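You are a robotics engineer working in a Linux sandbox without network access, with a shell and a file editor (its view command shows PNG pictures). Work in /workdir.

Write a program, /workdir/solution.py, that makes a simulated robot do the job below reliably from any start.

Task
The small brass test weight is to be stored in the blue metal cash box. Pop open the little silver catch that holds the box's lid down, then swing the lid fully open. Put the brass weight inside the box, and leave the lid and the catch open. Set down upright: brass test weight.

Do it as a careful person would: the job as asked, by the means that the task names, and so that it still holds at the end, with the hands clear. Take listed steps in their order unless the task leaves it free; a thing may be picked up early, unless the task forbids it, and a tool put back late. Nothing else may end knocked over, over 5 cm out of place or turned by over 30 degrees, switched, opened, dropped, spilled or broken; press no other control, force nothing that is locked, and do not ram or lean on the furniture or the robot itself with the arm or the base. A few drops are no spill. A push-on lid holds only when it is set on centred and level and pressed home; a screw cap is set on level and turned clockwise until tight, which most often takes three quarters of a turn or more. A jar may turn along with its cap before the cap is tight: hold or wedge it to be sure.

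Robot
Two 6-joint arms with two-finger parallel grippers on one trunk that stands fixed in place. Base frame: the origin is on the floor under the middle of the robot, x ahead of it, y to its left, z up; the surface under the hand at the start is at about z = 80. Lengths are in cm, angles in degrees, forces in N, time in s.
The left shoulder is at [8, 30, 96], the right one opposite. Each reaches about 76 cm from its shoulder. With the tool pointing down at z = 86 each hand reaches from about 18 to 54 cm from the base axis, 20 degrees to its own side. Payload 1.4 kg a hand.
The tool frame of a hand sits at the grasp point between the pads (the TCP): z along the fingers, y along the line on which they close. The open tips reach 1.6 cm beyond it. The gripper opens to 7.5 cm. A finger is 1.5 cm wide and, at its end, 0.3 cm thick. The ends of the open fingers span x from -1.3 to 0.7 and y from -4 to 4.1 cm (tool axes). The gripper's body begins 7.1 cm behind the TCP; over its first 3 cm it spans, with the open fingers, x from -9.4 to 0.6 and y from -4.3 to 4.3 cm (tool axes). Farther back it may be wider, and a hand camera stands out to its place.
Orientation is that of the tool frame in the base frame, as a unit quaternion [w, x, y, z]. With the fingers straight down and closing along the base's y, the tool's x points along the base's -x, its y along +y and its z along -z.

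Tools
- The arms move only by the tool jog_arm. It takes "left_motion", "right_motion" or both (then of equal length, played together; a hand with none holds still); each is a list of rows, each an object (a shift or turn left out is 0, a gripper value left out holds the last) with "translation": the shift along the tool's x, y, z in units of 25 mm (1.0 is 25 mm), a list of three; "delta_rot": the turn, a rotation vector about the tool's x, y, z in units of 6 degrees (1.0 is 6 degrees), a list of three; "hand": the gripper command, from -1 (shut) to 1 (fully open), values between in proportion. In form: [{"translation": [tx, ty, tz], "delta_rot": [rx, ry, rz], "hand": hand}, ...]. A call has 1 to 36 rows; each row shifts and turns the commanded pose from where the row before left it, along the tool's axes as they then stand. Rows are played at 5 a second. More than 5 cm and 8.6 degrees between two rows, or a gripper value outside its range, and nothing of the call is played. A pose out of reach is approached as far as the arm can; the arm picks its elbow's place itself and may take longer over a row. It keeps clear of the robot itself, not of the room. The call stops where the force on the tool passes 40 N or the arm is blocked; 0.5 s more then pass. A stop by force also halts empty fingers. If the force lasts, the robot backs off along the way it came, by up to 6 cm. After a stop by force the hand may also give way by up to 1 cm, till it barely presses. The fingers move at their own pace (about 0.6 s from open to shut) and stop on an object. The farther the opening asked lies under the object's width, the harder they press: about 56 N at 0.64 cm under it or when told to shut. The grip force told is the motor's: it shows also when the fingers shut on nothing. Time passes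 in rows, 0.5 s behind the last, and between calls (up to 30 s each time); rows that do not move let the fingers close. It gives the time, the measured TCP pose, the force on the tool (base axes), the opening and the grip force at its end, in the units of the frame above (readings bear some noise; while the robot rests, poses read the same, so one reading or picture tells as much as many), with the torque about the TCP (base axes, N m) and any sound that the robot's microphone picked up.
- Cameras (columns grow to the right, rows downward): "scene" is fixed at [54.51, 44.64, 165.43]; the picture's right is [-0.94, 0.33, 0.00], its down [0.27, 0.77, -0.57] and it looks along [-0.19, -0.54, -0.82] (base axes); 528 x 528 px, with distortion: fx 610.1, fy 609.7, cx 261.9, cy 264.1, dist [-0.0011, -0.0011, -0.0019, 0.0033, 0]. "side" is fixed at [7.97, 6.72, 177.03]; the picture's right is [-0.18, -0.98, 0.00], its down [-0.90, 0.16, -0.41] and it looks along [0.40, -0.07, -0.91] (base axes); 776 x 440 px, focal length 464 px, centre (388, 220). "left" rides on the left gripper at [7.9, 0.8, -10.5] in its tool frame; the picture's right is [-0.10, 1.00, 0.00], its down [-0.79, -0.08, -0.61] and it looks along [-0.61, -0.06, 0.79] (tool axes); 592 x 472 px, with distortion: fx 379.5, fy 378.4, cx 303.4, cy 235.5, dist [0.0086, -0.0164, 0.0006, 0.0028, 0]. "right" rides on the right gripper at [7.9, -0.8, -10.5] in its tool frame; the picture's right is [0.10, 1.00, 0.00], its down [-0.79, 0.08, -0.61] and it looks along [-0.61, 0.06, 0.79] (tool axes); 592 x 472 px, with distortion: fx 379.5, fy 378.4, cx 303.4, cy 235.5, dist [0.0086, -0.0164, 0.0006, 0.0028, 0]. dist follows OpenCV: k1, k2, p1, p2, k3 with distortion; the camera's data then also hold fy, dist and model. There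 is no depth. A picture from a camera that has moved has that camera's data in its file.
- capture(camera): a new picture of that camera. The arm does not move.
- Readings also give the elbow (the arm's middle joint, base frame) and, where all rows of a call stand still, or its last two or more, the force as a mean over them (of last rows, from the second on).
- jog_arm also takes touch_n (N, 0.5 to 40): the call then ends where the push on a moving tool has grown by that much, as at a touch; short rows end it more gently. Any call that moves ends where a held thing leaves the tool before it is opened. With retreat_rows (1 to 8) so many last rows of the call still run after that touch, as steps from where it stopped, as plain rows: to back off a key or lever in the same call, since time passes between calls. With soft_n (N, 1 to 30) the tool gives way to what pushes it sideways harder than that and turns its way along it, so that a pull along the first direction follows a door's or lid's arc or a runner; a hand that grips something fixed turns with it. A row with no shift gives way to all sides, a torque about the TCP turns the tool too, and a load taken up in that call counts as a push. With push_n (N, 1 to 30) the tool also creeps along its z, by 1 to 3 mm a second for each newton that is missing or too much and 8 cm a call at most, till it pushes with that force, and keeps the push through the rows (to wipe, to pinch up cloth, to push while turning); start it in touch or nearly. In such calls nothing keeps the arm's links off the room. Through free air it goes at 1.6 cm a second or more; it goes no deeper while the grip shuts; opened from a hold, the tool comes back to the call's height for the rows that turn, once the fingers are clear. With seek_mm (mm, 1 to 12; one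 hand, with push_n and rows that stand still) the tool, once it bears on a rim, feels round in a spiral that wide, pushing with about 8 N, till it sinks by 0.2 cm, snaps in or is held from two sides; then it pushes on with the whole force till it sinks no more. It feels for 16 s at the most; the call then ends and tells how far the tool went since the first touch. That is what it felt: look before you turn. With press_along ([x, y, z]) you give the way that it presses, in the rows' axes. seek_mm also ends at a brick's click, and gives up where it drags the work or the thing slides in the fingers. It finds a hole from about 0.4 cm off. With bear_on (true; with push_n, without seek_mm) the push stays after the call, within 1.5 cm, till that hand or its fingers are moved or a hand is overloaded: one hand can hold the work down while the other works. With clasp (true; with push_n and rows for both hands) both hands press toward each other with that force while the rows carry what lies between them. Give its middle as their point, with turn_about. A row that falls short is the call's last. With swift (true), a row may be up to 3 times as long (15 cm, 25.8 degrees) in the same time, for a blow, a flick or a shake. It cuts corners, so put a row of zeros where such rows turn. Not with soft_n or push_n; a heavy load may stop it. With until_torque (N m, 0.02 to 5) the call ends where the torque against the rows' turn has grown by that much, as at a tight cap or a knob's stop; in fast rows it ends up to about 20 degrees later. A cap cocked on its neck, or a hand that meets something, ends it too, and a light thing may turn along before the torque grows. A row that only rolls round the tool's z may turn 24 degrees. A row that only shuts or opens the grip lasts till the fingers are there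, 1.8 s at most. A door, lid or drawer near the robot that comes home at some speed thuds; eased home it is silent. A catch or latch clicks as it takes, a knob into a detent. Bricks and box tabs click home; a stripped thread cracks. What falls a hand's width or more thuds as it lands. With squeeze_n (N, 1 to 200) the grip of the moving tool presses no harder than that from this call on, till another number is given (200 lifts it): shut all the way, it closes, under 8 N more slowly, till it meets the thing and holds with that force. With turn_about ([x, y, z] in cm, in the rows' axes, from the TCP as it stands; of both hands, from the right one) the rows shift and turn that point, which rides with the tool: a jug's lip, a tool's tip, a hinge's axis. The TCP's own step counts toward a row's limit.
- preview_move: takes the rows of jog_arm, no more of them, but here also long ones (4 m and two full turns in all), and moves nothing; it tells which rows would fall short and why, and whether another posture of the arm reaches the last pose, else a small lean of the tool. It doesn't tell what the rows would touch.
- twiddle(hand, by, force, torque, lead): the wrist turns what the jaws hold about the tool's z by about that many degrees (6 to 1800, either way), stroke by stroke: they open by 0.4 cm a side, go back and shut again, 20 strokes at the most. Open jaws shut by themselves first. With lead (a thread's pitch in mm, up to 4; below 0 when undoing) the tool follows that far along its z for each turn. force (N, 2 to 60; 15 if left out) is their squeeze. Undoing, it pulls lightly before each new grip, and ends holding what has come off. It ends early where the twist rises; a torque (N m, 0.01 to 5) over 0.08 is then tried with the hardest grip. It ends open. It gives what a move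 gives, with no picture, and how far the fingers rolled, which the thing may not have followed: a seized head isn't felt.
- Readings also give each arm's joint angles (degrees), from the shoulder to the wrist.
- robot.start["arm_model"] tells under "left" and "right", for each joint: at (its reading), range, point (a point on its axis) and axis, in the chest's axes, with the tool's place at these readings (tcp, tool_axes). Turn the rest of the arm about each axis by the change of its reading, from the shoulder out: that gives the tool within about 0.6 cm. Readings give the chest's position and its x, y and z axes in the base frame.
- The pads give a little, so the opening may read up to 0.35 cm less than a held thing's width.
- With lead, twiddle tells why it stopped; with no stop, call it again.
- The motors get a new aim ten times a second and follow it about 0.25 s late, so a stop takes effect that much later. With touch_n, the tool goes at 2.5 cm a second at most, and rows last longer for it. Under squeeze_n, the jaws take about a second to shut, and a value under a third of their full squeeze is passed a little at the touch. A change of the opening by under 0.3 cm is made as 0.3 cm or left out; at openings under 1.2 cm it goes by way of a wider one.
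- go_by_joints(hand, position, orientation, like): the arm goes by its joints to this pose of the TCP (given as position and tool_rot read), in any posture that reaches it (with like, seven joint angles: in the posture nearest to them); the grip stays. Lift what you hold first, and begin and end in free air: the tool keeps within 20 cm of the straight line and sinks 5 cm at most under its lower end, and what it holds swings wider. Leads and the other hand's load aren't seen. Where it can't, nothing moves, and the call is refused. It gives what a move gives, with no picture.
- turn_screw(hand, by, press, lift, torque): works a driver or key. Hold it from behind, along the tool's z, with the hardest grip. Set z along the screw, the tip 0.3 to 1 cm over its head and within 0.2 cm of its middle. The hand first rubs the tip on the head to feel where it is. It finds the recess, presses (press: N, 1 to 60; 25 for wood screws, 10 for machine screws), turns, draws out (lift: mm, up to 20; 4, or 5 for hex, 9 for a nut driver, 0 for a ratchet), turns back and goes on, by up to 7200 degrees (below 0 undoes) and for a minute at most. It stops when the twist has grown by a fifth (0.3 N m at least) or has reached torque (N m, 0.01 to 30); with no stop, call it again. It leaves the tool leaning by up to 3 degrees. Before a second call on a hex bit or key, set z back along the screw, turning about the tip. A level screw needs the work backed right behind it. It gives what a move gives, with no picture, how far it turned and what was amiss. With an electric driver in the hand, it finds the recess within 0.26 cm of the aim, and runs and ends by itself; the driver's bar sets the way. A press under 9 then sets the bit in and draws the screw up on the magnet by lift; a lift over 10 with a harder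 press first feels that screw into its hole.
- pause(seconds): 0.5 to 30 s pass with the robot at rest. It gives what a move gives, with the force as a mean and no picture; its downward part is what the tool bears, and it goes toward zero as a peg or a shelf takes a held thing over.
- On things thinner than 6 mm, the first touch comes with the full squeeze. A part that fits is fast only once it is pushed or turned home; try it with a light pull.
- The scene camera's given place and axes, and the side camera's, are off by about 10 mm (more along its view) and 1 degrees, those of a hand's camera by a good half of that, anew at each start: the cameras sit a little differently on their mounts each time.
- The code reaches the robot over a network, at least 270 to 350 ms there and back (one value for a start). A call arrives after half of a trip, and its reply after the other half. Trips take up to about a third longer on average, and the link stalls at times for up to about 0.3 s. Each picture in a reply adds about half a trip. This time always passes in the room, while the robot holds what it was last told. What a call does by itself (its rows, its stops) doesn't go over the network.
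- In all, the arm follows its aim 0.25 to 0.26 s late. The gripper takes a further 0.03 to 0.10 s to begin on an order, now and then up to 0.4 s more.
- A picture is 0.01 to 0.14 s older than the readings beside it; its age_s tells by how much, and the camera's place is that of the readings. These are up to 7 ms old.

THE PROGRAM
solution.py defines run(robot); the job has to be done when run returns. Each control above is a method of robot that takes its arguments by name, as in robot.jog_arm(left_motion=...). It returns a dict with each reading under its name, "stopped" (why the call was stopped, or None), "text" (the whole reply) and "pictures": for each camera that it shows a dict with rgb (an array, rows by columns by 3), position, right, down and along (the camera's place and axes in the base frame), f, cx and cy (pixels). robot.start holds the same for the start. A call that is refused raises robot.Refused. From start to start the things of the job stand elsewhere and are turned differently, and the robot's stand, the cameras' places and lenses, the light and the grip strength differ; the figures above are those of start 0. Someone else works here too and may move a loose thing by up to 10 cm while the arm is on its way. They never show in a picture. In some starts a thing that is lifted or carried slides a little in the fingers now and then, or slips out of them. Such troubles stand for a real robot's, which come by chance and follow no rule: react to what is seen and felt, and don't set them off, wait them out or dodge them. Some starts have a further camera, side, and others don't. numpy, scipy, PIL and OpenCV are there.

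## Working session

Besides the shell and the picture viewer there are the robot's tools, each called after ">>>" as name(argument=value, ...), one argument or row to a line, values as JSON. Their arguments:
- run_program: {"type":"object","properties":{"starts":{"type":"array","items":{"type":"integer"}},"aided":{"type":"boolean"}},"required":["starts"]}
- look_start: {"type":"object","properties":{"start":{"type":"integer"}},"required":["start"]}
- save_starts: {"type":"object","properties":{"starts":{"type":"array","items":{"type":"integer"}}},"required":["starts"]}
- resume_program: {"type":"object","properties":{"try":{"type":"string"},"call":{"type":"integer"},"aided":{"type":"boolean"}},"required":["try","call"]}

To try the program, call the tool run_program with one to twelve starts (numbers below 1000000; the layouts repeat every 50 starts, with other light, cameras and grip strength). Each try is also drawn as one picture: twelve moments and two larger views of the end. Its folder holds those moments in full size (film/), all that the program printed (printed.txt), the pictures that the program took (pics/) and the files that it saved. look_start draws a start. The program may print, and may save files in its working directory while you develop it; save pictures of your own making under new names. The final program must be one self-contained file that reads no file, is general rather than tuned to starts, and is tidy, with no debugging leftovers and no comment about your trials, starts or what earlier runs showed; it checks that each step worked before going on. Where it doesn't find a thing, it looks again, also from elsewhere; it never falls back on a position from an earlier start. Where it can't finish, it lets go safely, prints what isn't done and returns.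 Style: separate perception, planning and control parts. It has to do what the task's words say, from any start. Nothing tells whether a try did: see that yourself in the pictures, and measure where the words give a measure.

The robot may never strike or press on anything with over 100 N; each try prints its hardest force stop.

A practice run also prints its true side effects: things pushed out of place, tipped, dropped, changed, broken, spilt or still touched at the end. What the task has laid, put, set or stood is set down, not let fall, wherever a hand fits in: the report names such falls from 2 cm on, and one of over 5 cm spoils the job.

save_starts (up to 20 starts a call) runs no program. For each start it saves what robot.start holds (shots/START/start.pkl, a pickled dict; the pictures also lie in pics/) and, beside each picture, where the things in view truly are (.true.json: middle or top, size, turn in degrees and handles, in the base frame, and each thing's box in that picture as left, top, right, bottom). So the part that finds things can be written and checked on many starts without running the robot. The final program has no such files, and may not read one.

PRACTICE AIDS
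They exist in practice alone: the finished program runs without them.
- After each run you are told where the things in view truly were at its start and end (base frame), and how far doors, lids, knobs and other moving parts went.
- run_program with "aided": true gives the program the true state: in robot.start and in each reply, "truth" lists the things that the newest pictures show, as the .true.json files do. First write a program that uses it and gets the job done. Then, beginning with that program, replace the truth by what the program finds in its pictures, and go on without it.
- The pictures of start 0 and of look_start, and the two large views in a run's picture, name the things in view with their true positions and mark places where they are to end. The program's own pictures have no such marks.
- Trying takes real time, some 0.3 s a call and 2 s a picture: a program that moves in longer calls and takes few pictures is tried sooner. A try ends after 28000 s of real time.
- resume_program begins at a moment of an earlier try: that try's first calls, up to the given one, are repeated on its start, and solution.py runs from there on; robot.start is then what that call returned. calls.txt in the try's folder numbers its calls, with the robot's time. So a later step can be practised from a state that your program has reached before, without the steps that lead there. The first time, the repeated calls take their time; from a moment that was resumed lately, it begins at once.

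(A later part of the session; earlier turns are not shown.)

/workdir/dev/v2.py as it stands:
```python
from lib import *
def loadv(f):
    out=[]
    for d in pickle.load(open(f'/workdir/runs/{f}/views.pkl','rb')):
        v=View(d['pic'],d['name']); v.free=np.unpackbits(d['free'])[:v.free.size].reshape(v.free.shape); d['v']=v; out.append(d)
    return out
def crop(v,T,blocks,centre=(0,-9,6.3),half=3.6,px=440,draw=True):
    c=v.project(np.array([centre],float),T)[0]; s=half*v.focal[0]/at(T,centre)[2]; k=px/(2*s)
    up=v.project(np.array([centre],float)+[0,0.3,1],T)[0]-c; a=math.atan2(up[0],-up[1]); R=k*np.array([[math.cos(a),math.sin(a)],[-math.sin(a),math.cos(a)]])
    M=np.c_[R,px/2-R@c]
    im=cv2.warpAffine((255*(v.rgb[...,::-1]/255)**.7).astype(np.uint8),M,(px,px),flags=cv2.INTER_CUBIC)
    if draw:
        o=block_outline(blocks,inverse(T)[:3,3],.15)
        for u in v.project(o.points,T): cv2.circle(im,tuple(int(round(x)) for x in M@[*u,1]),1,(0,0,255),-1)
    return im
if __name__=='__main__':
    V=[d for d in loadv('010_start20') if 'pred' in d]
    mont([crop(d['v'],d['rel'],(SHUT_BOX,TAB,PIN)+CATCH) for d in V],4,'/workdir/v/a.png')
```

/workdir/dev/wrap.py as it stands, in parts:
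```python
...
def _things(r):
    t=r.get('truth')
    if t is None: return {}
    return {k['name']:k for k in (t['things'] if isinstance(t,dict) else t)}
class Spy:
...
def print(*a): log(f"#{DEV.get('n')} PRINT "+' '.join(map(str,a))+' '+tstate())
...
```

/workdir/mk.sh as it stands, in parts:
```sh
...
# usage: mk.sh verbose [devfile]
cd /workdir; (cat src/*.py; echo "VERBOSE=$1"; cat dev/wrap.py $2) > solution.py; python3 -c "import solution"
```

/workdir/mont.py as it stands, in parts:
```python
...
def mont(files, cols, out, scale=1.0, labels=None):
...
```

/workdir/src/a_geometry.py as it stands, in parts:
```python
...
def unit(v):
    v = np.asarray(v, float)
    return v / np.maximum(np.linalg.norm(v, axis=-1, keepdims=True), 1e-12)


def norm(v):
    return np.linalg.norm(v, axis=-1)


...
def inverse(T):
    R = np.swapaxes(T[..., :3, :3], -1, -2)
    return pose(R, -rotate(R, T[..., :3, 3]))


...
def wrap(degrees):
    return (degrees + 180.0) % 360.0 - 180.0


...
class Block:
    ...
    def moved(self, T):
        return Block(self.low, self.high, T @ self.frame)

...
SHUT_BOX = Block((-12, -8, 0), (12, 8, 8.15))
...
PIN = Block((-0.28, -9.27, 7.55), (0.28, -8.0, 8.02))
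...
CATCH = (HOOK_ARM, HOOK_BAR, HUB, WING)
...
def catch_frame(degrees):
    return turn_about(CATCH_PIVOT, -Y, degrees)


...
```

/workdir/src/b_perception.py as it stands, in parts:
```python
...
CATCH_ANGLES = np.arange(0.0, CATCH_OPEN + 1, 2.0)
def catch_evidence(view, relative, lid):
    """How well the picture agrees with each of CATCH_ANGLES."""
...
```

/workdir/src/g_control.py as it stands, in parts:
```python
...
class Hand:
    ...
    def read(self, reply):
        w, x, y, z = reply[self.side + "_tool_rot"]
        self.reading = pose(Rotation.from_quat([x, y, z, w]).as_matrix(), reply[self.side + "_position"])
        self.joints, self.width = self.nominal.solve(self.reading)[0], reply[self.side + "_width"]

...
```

>>> run_program(
  starts=[3,29],
  aided=true,
)

```text
start 3: the program crashed; ended at 252 s after 138 calls; force stops 0; side effects: none; picture: runs/012_start3/film.png
truly, at the start (base frame, cm): float box catch middle [37.0, -4.3, 85.5], turned to 0.0 degrees (shut 0.0, open 80.0); float box lid middle [45.8, -3.8, 87.9], turned to -0.0 degrees (shut 0.0, open 105.0); brass test weight middle [55.2, 31.6, 83.0], turned -143.0 degrees; float box middle [46.0, -3.6, 83.7], turned -84.0 degrees; print key middle [71.5, 38.0, 85.8], slid to -0.0 (shut 0.0, open 0.4); scale power switch middle [73.8, 30.8, 85.8], turned to -9.0 degrees (shut 9.0, open -9.0); onion key middle [71.5, 44.4, 85.8], slid to -0.0 (shut 0.0, open 0.4); label printer middle [74.6, 22.1, 83.6], turned -90.0 degrees; lime key middle [71.5, 49.0, 85.8], slid to -0.0 (shut 0.0, open 0.4); tare key middle [75.9, 39.0, 85.8], slid to -0.0 (shut 0.0, open 0.4); chilli key middle [75.9, 44.4, 85.8], slid to -0.0 (shut 0.0, open 0.4); avocado key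 middle [71.5, 53.6, 85.8], slid to -0.0 (shut 0.0, open 0.4); label roll lid middle [79.5, 22.1, 87.6], turned to -0.0 degrees (shut 0.0, open 105.0); cucumber key middle [75.9, 49.0, 85.8], slid to -0.0 (shut 0.0, open 0.4); tomato key middle [75.9, 53.6, 85.8], slid to -0.0 (shut 0.0, open 0.4)
truly, at the end (base frame, cm): float box catch middle [38.6, -3.0, 84.7], turned to 80.0 degrees (shut 0.0, open 80.0); float box lid middle [57.8, -2.4, 95.8], turned to 105.0 degrees (shut 0.0, open 105.0); brass test weight middle [55.2, 31.6, 83.0], turned -143.0 degrees; float box top [47.6, -3.0, 80.3], turned -86.0 degrees; print key middle [71.5, 38.0, 85.8], slid to -0.0 (shut 0.0, open 0.4); scale power switch middle [73.8, 30.8, 85.8], turned to -9.0 degrees (shut 9.0, open -9.0); onion key middle [71.5, 44.4, 85.8], slid to -0.0 (shut 0.0, open 0.4); tare key middle [75.9, 39.0, 85.8], slid to -0.0 (shut 0.0, open 0.4); label printer middle [74.6, 22.1, 83.6], turned -90.0 degrees; lime key middle [71.5, 49.0, 85.8], slid to -0.0 (shut 0.0, open 0.4); chilli key middle [75.9, 44.4, 85.8], slid to -0.0 (shut 0.0, open 0.4); cucumber key middle [75.9, 49.0, 85.8], slid to -0.0 (shut 0.0, open 0.4); label roll lid middle [79.5, 22.1, 87.6], turned to -0.0 degrees (shut 0.0, open 105.0); price scale middle [84.8, 42.0, 96.7], turned -90.0 degrees; platter of the price scale middle [88.7, 42.0, 87.6], turned -90.0 degrees; float box middle [47.6, -3.0, 83.7], turned -86.0 degrees
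truly, parts that move: float box catch turns from 0 (shut) to 80 (open) degrees: 0 at the start, 0 to 80 on the way, 80 at the end; float box lid turns from 0 (shut) to 105 (open) degrees: -0 at the start, -0 to 105 on the way, 105 at the end; print key slides from 0 (shut) to 4 (open) mm: -0 at the start, -0 to -0 on the way, -0 at the end; scale power switch turns from 9 (shut) to -9 (open) degrees: -9 at the start, -9 to -9 on the way, -9 at the end; onion key slides from 0 (shut) to 4 (open) mm: -0 at the start, -0 to -0 on the way, -0 at the end; lime key slides from 0 (shut) to 4 (open) mm: -0 at the start, -0 to -0 on the way, -0 at the end; tare key slides from 0 (shut) to 4 (open) mm: -0 at the start, -0 to -0 on the way, -0 at the end; chilli key slides from 0 (shut) to 4 (open) mm: -0 at the start, -0 to -0 on the way, -0 at the end
Traceback (most recent call last):
  File "solution.py", line 2179, in run
    log(f"END calls {DEV.get('n')} t{DEV['t']} cpu{_time.process_time():.0f} real{_time.time()-t:.0f} "+tstate());finish()
                                                                                                        ~~~~~~^^
  File "solution.py", line 2129, in tstate
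    return f"T[c{g('float box catch','now')} l{g('float box lid','now')} b{f(g('float box','centre')[:2])},{g('float box','yaw'):.0f} w{f(g('brass test weight','centre'))}/{g('brass test weight','tilt')}]"
                                                                             ~~~~~~~~~~~~~~~~~~~~~~~^^^^
TypeError: 'NoneType' object is not subscriptable

start 29: the program ran to its end; ended at 384 s after 198 calls; force stops 0; side effects: cash box was pushed out of place; picture: runs/012_start29/film.png
truly, at the start (base frame, cm): float box catch middle [66.8, -9.6, 85.5], turned to 0.0 degrees (shut 0.0, open 80.0); float box lid middle [58.5, -12.1, 87.9], turned to -0.0 degrees (shut 0.0, open 105.0); brass test weight middle [51.1, 10.4, 83.0], turned 101.0 degrees; float box middle [58.3, -12.4, 83.7], turned 110.0 degrees; print key middle [71.5, 33.0, 85.8], slid to -0.0 (shut 0.0, open 0.4); onion key middle [71.5, 39.4, 85.8], slid to -0.0 (shut 0.0, open 0.4); scale power switch middle [73.8, 25.8, 85.8], turned to -9.0 degrees (shut 9.0, open -9.0); lime key middle [71.5, 44.0, 85.8], slid to -0.0 (shut 0.0, open 0.4); tare key middle [75.9, 34.0, 85.8], slid to -0.0 (shut 0.0, open 0.4); avocado key middle [71.5, 48.6, 85.8], slid to -0.0 (shut 0.0, open 0.4); label printer middle [74.6, 17.1, 83.6], turned -90.0 degrees; chilli key middle [75.9, 39.4, 85.8], slid to -0.0 (shut 0.0, open 0.4); cucumber key middle [75.9, 44.0, 85.8], slid to -0.0 (shut 0.0, open 0.4); tomato key middle [75.9, 48.6, 85.8], slid to -0.0 (shut 0.0, open 0.4); label roll lid middle [79.5, 17.1, 87.6], turned to -0.0 degrees (shut 0.0, open 105.0)
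truly, at the end (base frame, cm): float box catch middle [59.4, -3.2, 84.7], turned to 80.0 degrees (shut 0.0, open 80.0); float box lid middle [49.6, -19.6, 95.8], turned to 105.0 degrees (shut 0.0, open 105.0); brass test weight middle [48.0, -6.9, 83.3], turned 145.0 degrees; float box top [54.6, -10.8, 80.3], turned 152.0 degrees; float box middle [54.6, -10.8, 83.7], turned 152.0 degrees
truly, parts that move: float box catch turns from 0 (shut) to 80 (open) degrees: 0 at the start, 0 to 80 on the way, 80 at the end; float box lid turns from 0 (shut) to 105 (open) degrees: -0 at the start, -0 to 105 on the way, 105 at the end; print key slides from 0 (shut) to 4 (open) mm: -0 at the start, -0 to -0 on the way, -0 at the end; onion key slides from 0 (shut) to 4 (open) mm: -0 at the start, -0 to -0 on the way, -0 at the end; scale power switch turns from 9 (shut) to -9 (open) degrees: -9 at the start, -9 to -9 on the way, -9 at the end; lime key slides from 0 (shut) to 4 (open) mm: -0 at the start, -0 to -0 on the way, -0 at the end; tare key slides from 0 (shut) to 4 (open) mm: -0 at the start, -0 to -0 on the way, -0 at the end; avocado key slides from 0 (shut) to 4 (open) mm: -0 at the start, -0 to -0 on the way, -0 at the end
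```

```bash
cd /workdir && ls runs/012_start29 runs/012_start3 && grep -v " play " runs/012_start29/log.txt | cut -c1-230
```

```text
runs/012_start29:
calls.txt
film
film.png
log.txt
pics
printed.txt
solution.py
views.pkl

runs/012_start3:
calls.txt
film
film.png
pics
printed.txt
solution.py
#10 find_box [ 58.8  -14.09 109.97] lid0.0 edge35.8 T[c0.0 l-0.0 b58.3,-12.4,110 w51.1,10.4,83.0/0]
#11  weight scene 0.89 [51.36  8.9  82.78] up1
#12  weight side 0.79 [51.77  8.81 82.89] up1
#12 find_weight [51.36  8.9  82.78] up1
#12 ease [ 58.8  -14.09] 110 -6.8 right
#12 ease [ 55.73 -11.53] 85 -8.0 left
#12 ease [ 55.73 -11.53] 135 -4.2 left
#12 ease [ 55.73 -11.53] 65 -9.6 left
#12 ease [ 55.73 -11.53] 155 -1.6 left
#12 ease [ 54.97 -15.25] 85 -5.4 right
#12 ease [ 54.97 -15.25] 135 -5.1 right
#12 ease [ 54.97 -15.25] 65 -3.2 right
#12 ease [ 54.97 -15.25] 155 -4.2 right
#14 see_box ok s0.95 c0.63 d0.55 sur3.0 box[ 57.79 -12.82 109.87] lid0.0
#17 see_box ok s0.66 c0.34 d0.63 sur1.9 box[ 57.8  -12.75 110.15] lid0.0
#19 see_box ok s0.88 c0.37 d0.66 sur1.8 box[ 57.73 -12.81 109.89] lid0.0
#37 swing right w5.0 legs1 -0.1 T[c0.0 l-0.0 b54.7,-10.7,151 w51.1,10.4,83.0/0]
#39 see_box ok s0.85 c0.50 d0.65 sur1.9 box[ 54.09 -11.06 151.05] lid0.0
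#43 see_box ok s0.68 c0.41 d0.81 sur1.6 box[ 54.46 -11.23 150.91] lid0.0
#43 read_catch seen 26 (9.7) -> 8 T[c0.0 l-0.0 b54.7,-10.7,151 w51.1,10.4,83.0/0]
#45 see_box ok s0.87 c0.35 d0.51 sur1.4 box[ 54.49 -11.29 150.9 ] lid0.0
#47 see_box ok s0.84 c0.33 d0.72 sur1.2 box[ 54.47 -11.3  150.94] lid0.0
#69 see_box ok s0.71 c0.43 d0.67 sur0.6 box[ 54.47 -11.15 150.79] lid0.0
#69 read_catch seen 20 (10.8) -> 20 T[c18.3 l-0.0 b54.7,-10.7,151 w51.1,10.4,83.0/0]
#69 push_catch left -1.4 40-40 tip[ 2.31 -8.85 10.12] way[-0.92  0.04 -0.38] len5.1 z[-0.72  0.46 -0.52] x[ 0.63  0.75 -0.2 ] slack[1.   1.52 1.43 1.27 0.75 1.04]
#71 see_box ok s0.74 c0.34 d0.55 sur0.9 box[ 54.45 -11.18 150.79] lid0.0
#73 see_box ok s0.76 c0.43 d0.63 sur0.9 box[ 54.46 -11.19 150.74] lid0.0
#94 see_box ok s0.74 c0.41 d0.58 sur0.7 box[ 54.41 -11.2  150.51] lid0.0
#94 read_catch seen 16 (5.6) -> 26 T[c38.2 l-0.0 b54.7,-10.7,151 w51.1,10.4,83.0/0]
#94 push_catch left -0.9 40-40 tip[ 0.12 -8.93 10.66] way[-0.62  0.02 -0.79] len3.8 z[-0.69  0.33 -0.64] x[ 0.58  0.78 -0.23] slack[1.14 1.73 1.   1.17 0.87 0.98]
#96 see_box ok s0.89 c0.38 d0.60 sur1.0 box[ 54.43 -11.17 150.74] lid0.0
#98 see_box ok s0.96 c0.51 d0.53 sur1.8 box[ 54.38 -11.19 150.8 ] lid0.0
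#123 see_box ok s0.86 c0.52 d0.57 sur0.8 box[ 54.5  -11.21 150.77] lid0.0
#123 read_catch seen 78 (7.6) -> 78 T[c79.9 l-0.0 b54.7,-10.7,151 w51.1,10.4,83.0/0]
#123 push_catch left -2.5 75-80 tip[ 0.46 -9.04 10.25] way[-0.76  0.   -0.65] len6.0 z[-0.67  0.31 -0.68] x[0.22 0.95 0.23] slack[1.1  1.91 1.61 1.54 0.52 1.  ]
#126 see_box ok s0.79 c0.32 d0.62 sur1.6 box[ 54.58 -11.23 150.85] lid0.0
#128 see_box ok s0.61 c0.44 d0.61 sur1.4 box[ 54.58 -11.27 150.87] lid0.0
#146 swing left w0.8 legs1 -0.2 T[c80.0 l105.0 b54.6,-10.8,152 w51.1,10.4,83.0/0]
#148 see_box ok s0.70 c0.61 d0.53 sur0.8 box[ 54.7  -11.14 151.8 ] lid105.0
#148 read_lid 105.0 T[c80.0 l105.0 b54.6,-10.8,152 w51.1,10.4,83.0/0]
#151  weight left 0.83 [49.81 15.55 82.42] up1
#151 PRINT Trying again, as the weight has moved. T[c80.0 l105.0 b54.6,-10.8,152 w49.9,15.7,83.0/0]
#155 find_box [ 54.21 -11.16 151.7 ] lid105.0 edge35.8 T[c80.0 l105.0 b54.6,-10.8,152 w49.9,15.7,83.0/0]
#158 find_box [ 54.19 -11.15 151.74] lid105.0 edge35.8 T[c80.0 l105.0 b54.6,-10.8,152 w49.9,15.7,83.0/0]
#159  weight scene 0.90 [49.31 15.54 83.05] up1
#160  weight side 0.79 [49.56 15.37 82.97] up1
#160 find_weight [49.31 15.54 83.05] up1
#163  weight left 0.85 [49.83 14.8  82.43] up1
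#165  weight left 0.89 [49.89 14.83 82.64] up1
#175 pick_up l p-24 -0.4 [49.31 15.54] w3.82 strain[ 0.01 -1.48 -0.94 -1.15 -0.83 -0.2 ] T[c80.0 l105.0 b54.6,-10.8,152 w48.8,18.2,90.1/0]
#178 see_box ok s0.98 c0.36 d0.42 sur1.1 box[ 54.2  -11.13 151.59] lid105.0
#179  load 0.95 shift[-0.12 -0.05 -0.24] turn[-0.    1.17 -0.  ] T[c80.0 l105.0 b54.6,-10.8,152 w47.7,-6.7,93.7/8]
#196 put_down l p-24 -0.8 [48.26 -7.4 ] T[c80.0 l105.0 b54.6,-10.8,152 w48.0,-6.9,83.3/0]
#197  weight left 0.94 [48.33 -7.55 82.72] up1
END calls 198 t383.6 cpu109 real457 T[c80.0 l105.0 b54.6,-10.8,152 w48.0,-6.9,83.3/0]
```

View /workdir/runs/012_start29/film.png

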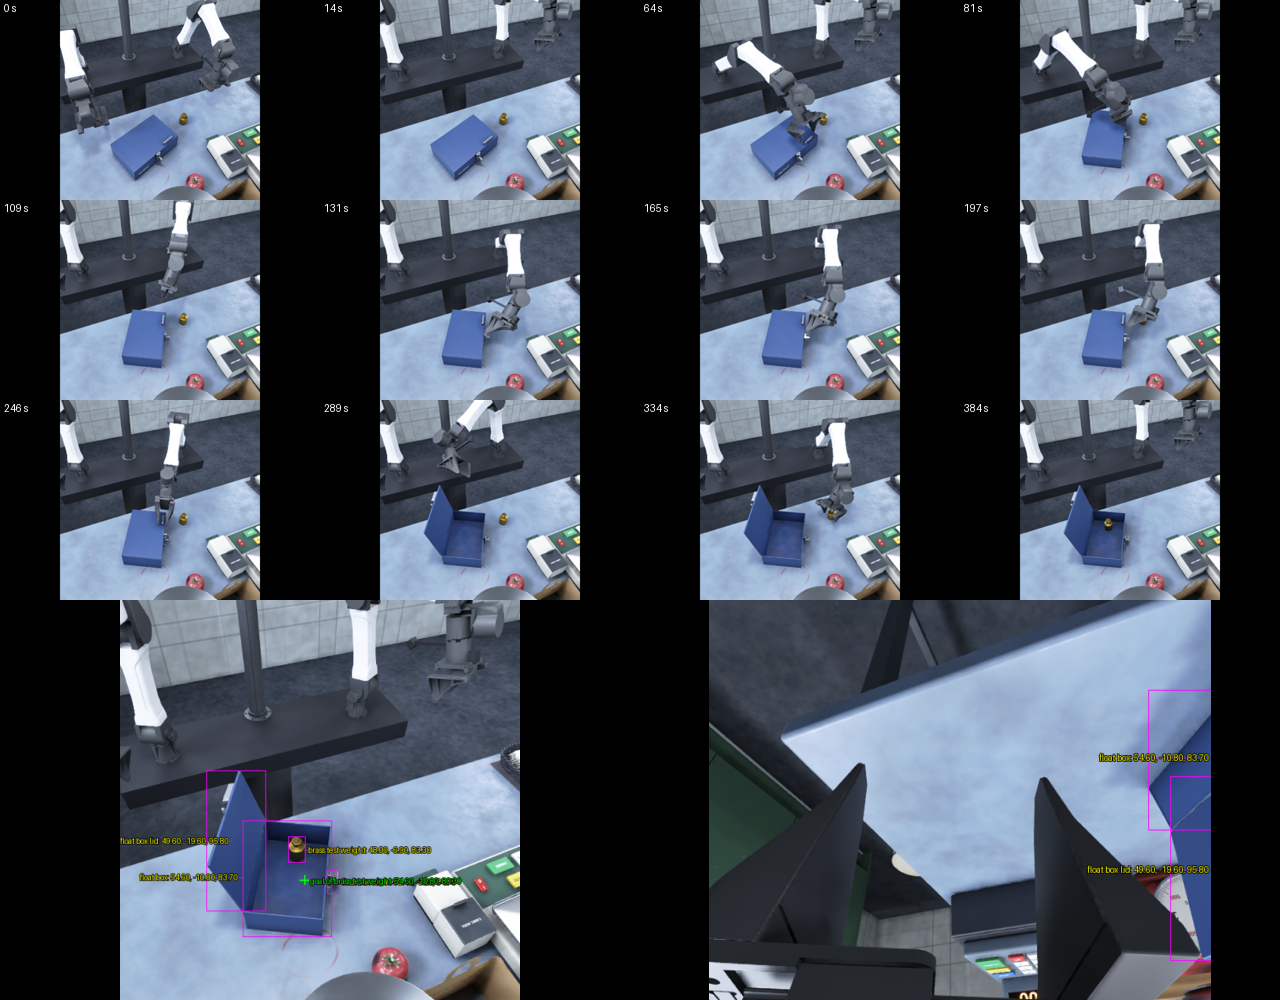

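```bash
cd /workdir && python3 - <<'EOF'
p='dev/wrap.py'; s=open(p).read()
s=s.replace("""    return {k['name']:k for k in (t['things'] if isinstance(t,dict) else t)}""","""    out={k['name']:dict(k) for k in (t['things'] if isinstance(t,dict) else t)}
    for k in out.values():
        if 'centre' not in k and 'top' in k: k['centre']=k['top']
    return out""")
s=s.replace("""{f(g('float box','centre')[:2])},{g('float box','yaw'):.0f}""","""{f((g('float box','centre') or [])[:2])},{g('float box','yaw')}""")
open(p,'w').write(s)
EOF
cat > dev/v5.py <<'EOF'
from v2 import *
ims=[];L=[]
for f in sys.argv[1:]:
  for d in loadv(f):
    if d.get('kind','box')!='box' or d['lid']>0 or not d['good']: continue
    c=d['truth']['float box catch']['now'];e=catch_evidence(d['v'],d['rel'],0.)
    eye=inverse(d['rel'])[:3,3]-(0,-9,6.5)
    print(d['n'],'true',c,'seen',CATCH_ANGLES[e.argmax()],'eye',unit(eye),round(norm(eye)),e[::4].round(1))
    ims.append(crop(d['v'],d['rel'],tuple(b.moved(catch_frame(c)) for b in CATCH)+(SHUT_BOX,PIN),px=300,half=4.2));L.append(d['n'])
mont(ims,5,'/workdir/v/a.png',labels=L)
EOF
python3 dev/v5.py 012_start29
```

```text
14 true 0.0 seen 0.0 eye [-0.18  0.77  0.61] 32 [ 4.1  0.3  0.1 -0.4 -0.2 -0.5 -0.2  0.   0.   0.   0. ]
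17 true 0.0 seen 2.0 eye [0.34 0.82 0.47] 24 [ 3.   1.1  0.8  0.1 -0.3 -0.4 -0.2  0.   0.   0.   0. ]
19 true 0.0 seen 0.0 eye [0.33 0.82 0.47] 20 [ 3.7  1.9  0.9  0.1 -0.2 -0.4 -0.1  0.   0.   0.   0. ]
39 true 0.0 seen 0.0 eye [0.41 0.73 0.55] 29 [ 3.1  1.1  0.2 -0.2 -0.3 -0.2 -0.2  0.   0.   0.   0. ]
43 true 0.0 seen 26.0 eye [ 0.88 -0.01  0.48] 28 [8.9 9.  8.  8.1 8.5 7.3 6.4 6.1 6.4 6.  6.1]
45 true 0.0 seen 0.0 eye [ 0.9  -0.26  0.36] 18 [5.6 3.7 3.2 3.  2.3 1.6 1.4 1.6 2.7 2.4 1.7]
47 true 0.0 seen 0.0 eye [ 0.91 -0.02  0.41] 19 [8.5 7.8 7.4 6.6 5.5 6.2 5.4 6.2 6.6 6.6 6.8]
69 true 18.3 seen 20.0 eye [0.9  0.02 0.44] 27 [ 9.8  9.3  9.8 10.3  9.   7.2  6.9  6.2  8.2  7.3  7.6]
71 true 18.3 seen 24.0 eye [ 0.8  -0.18  0.57] 16 [2.4 2.8 3.8 6.3 4.8 3.2 2.9 3.  2.3 3.1 2.3]
73 true 18.3 seen 14.0 eye [0.8  0.08 0.59] 18 [7.6 8.8 9.4 8.9 7.3 8.  8.  7.1 6.4 6.5 5.9]
94 true 38.2 seen 16.0 eye [ 0.87 -0.1   0.49] 27 [4.7 5.  5.6 4.4 5.1 4.3 3.8 4.  4.2 4.1 4.3]
96 true 38.2 seen 58.0 eye [ 0.66 -0.06  0.75] 16 [3.8 4.7 5.9 6.  5.8 4.8 5.6 5.8 5.6 5.2 4.9]
98 true 38.2 seen 32.0 eye [0.63 0.16 0.76] 18 [1.5 3.9 5.1 5.9 6.7 5.9 6.3 6.  4.9 3.5 3.1]
123 true 79.9 seen 78.0 eye [ 0.62 -0.17  0.77] 30 [6.  5.7 5.6 4.4 4.  4.3 5.  6.9 7.5 7.  7.2]
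126 true 79.9 seen 6.0 eye [ 0.98 -0.01  0.22] 22 [-0.7  0.2 -0.5 -0.4 -0.3 -0.2 -0.   0.   0.   0.   0. ]
128 true 79.9 seen 80.0 eye [1.   0.04 0.08] 19 [ 1.3 -0.8 -0.3 -0.   0.   0.3  1.3  3.   3.   2.4  3.9]
```

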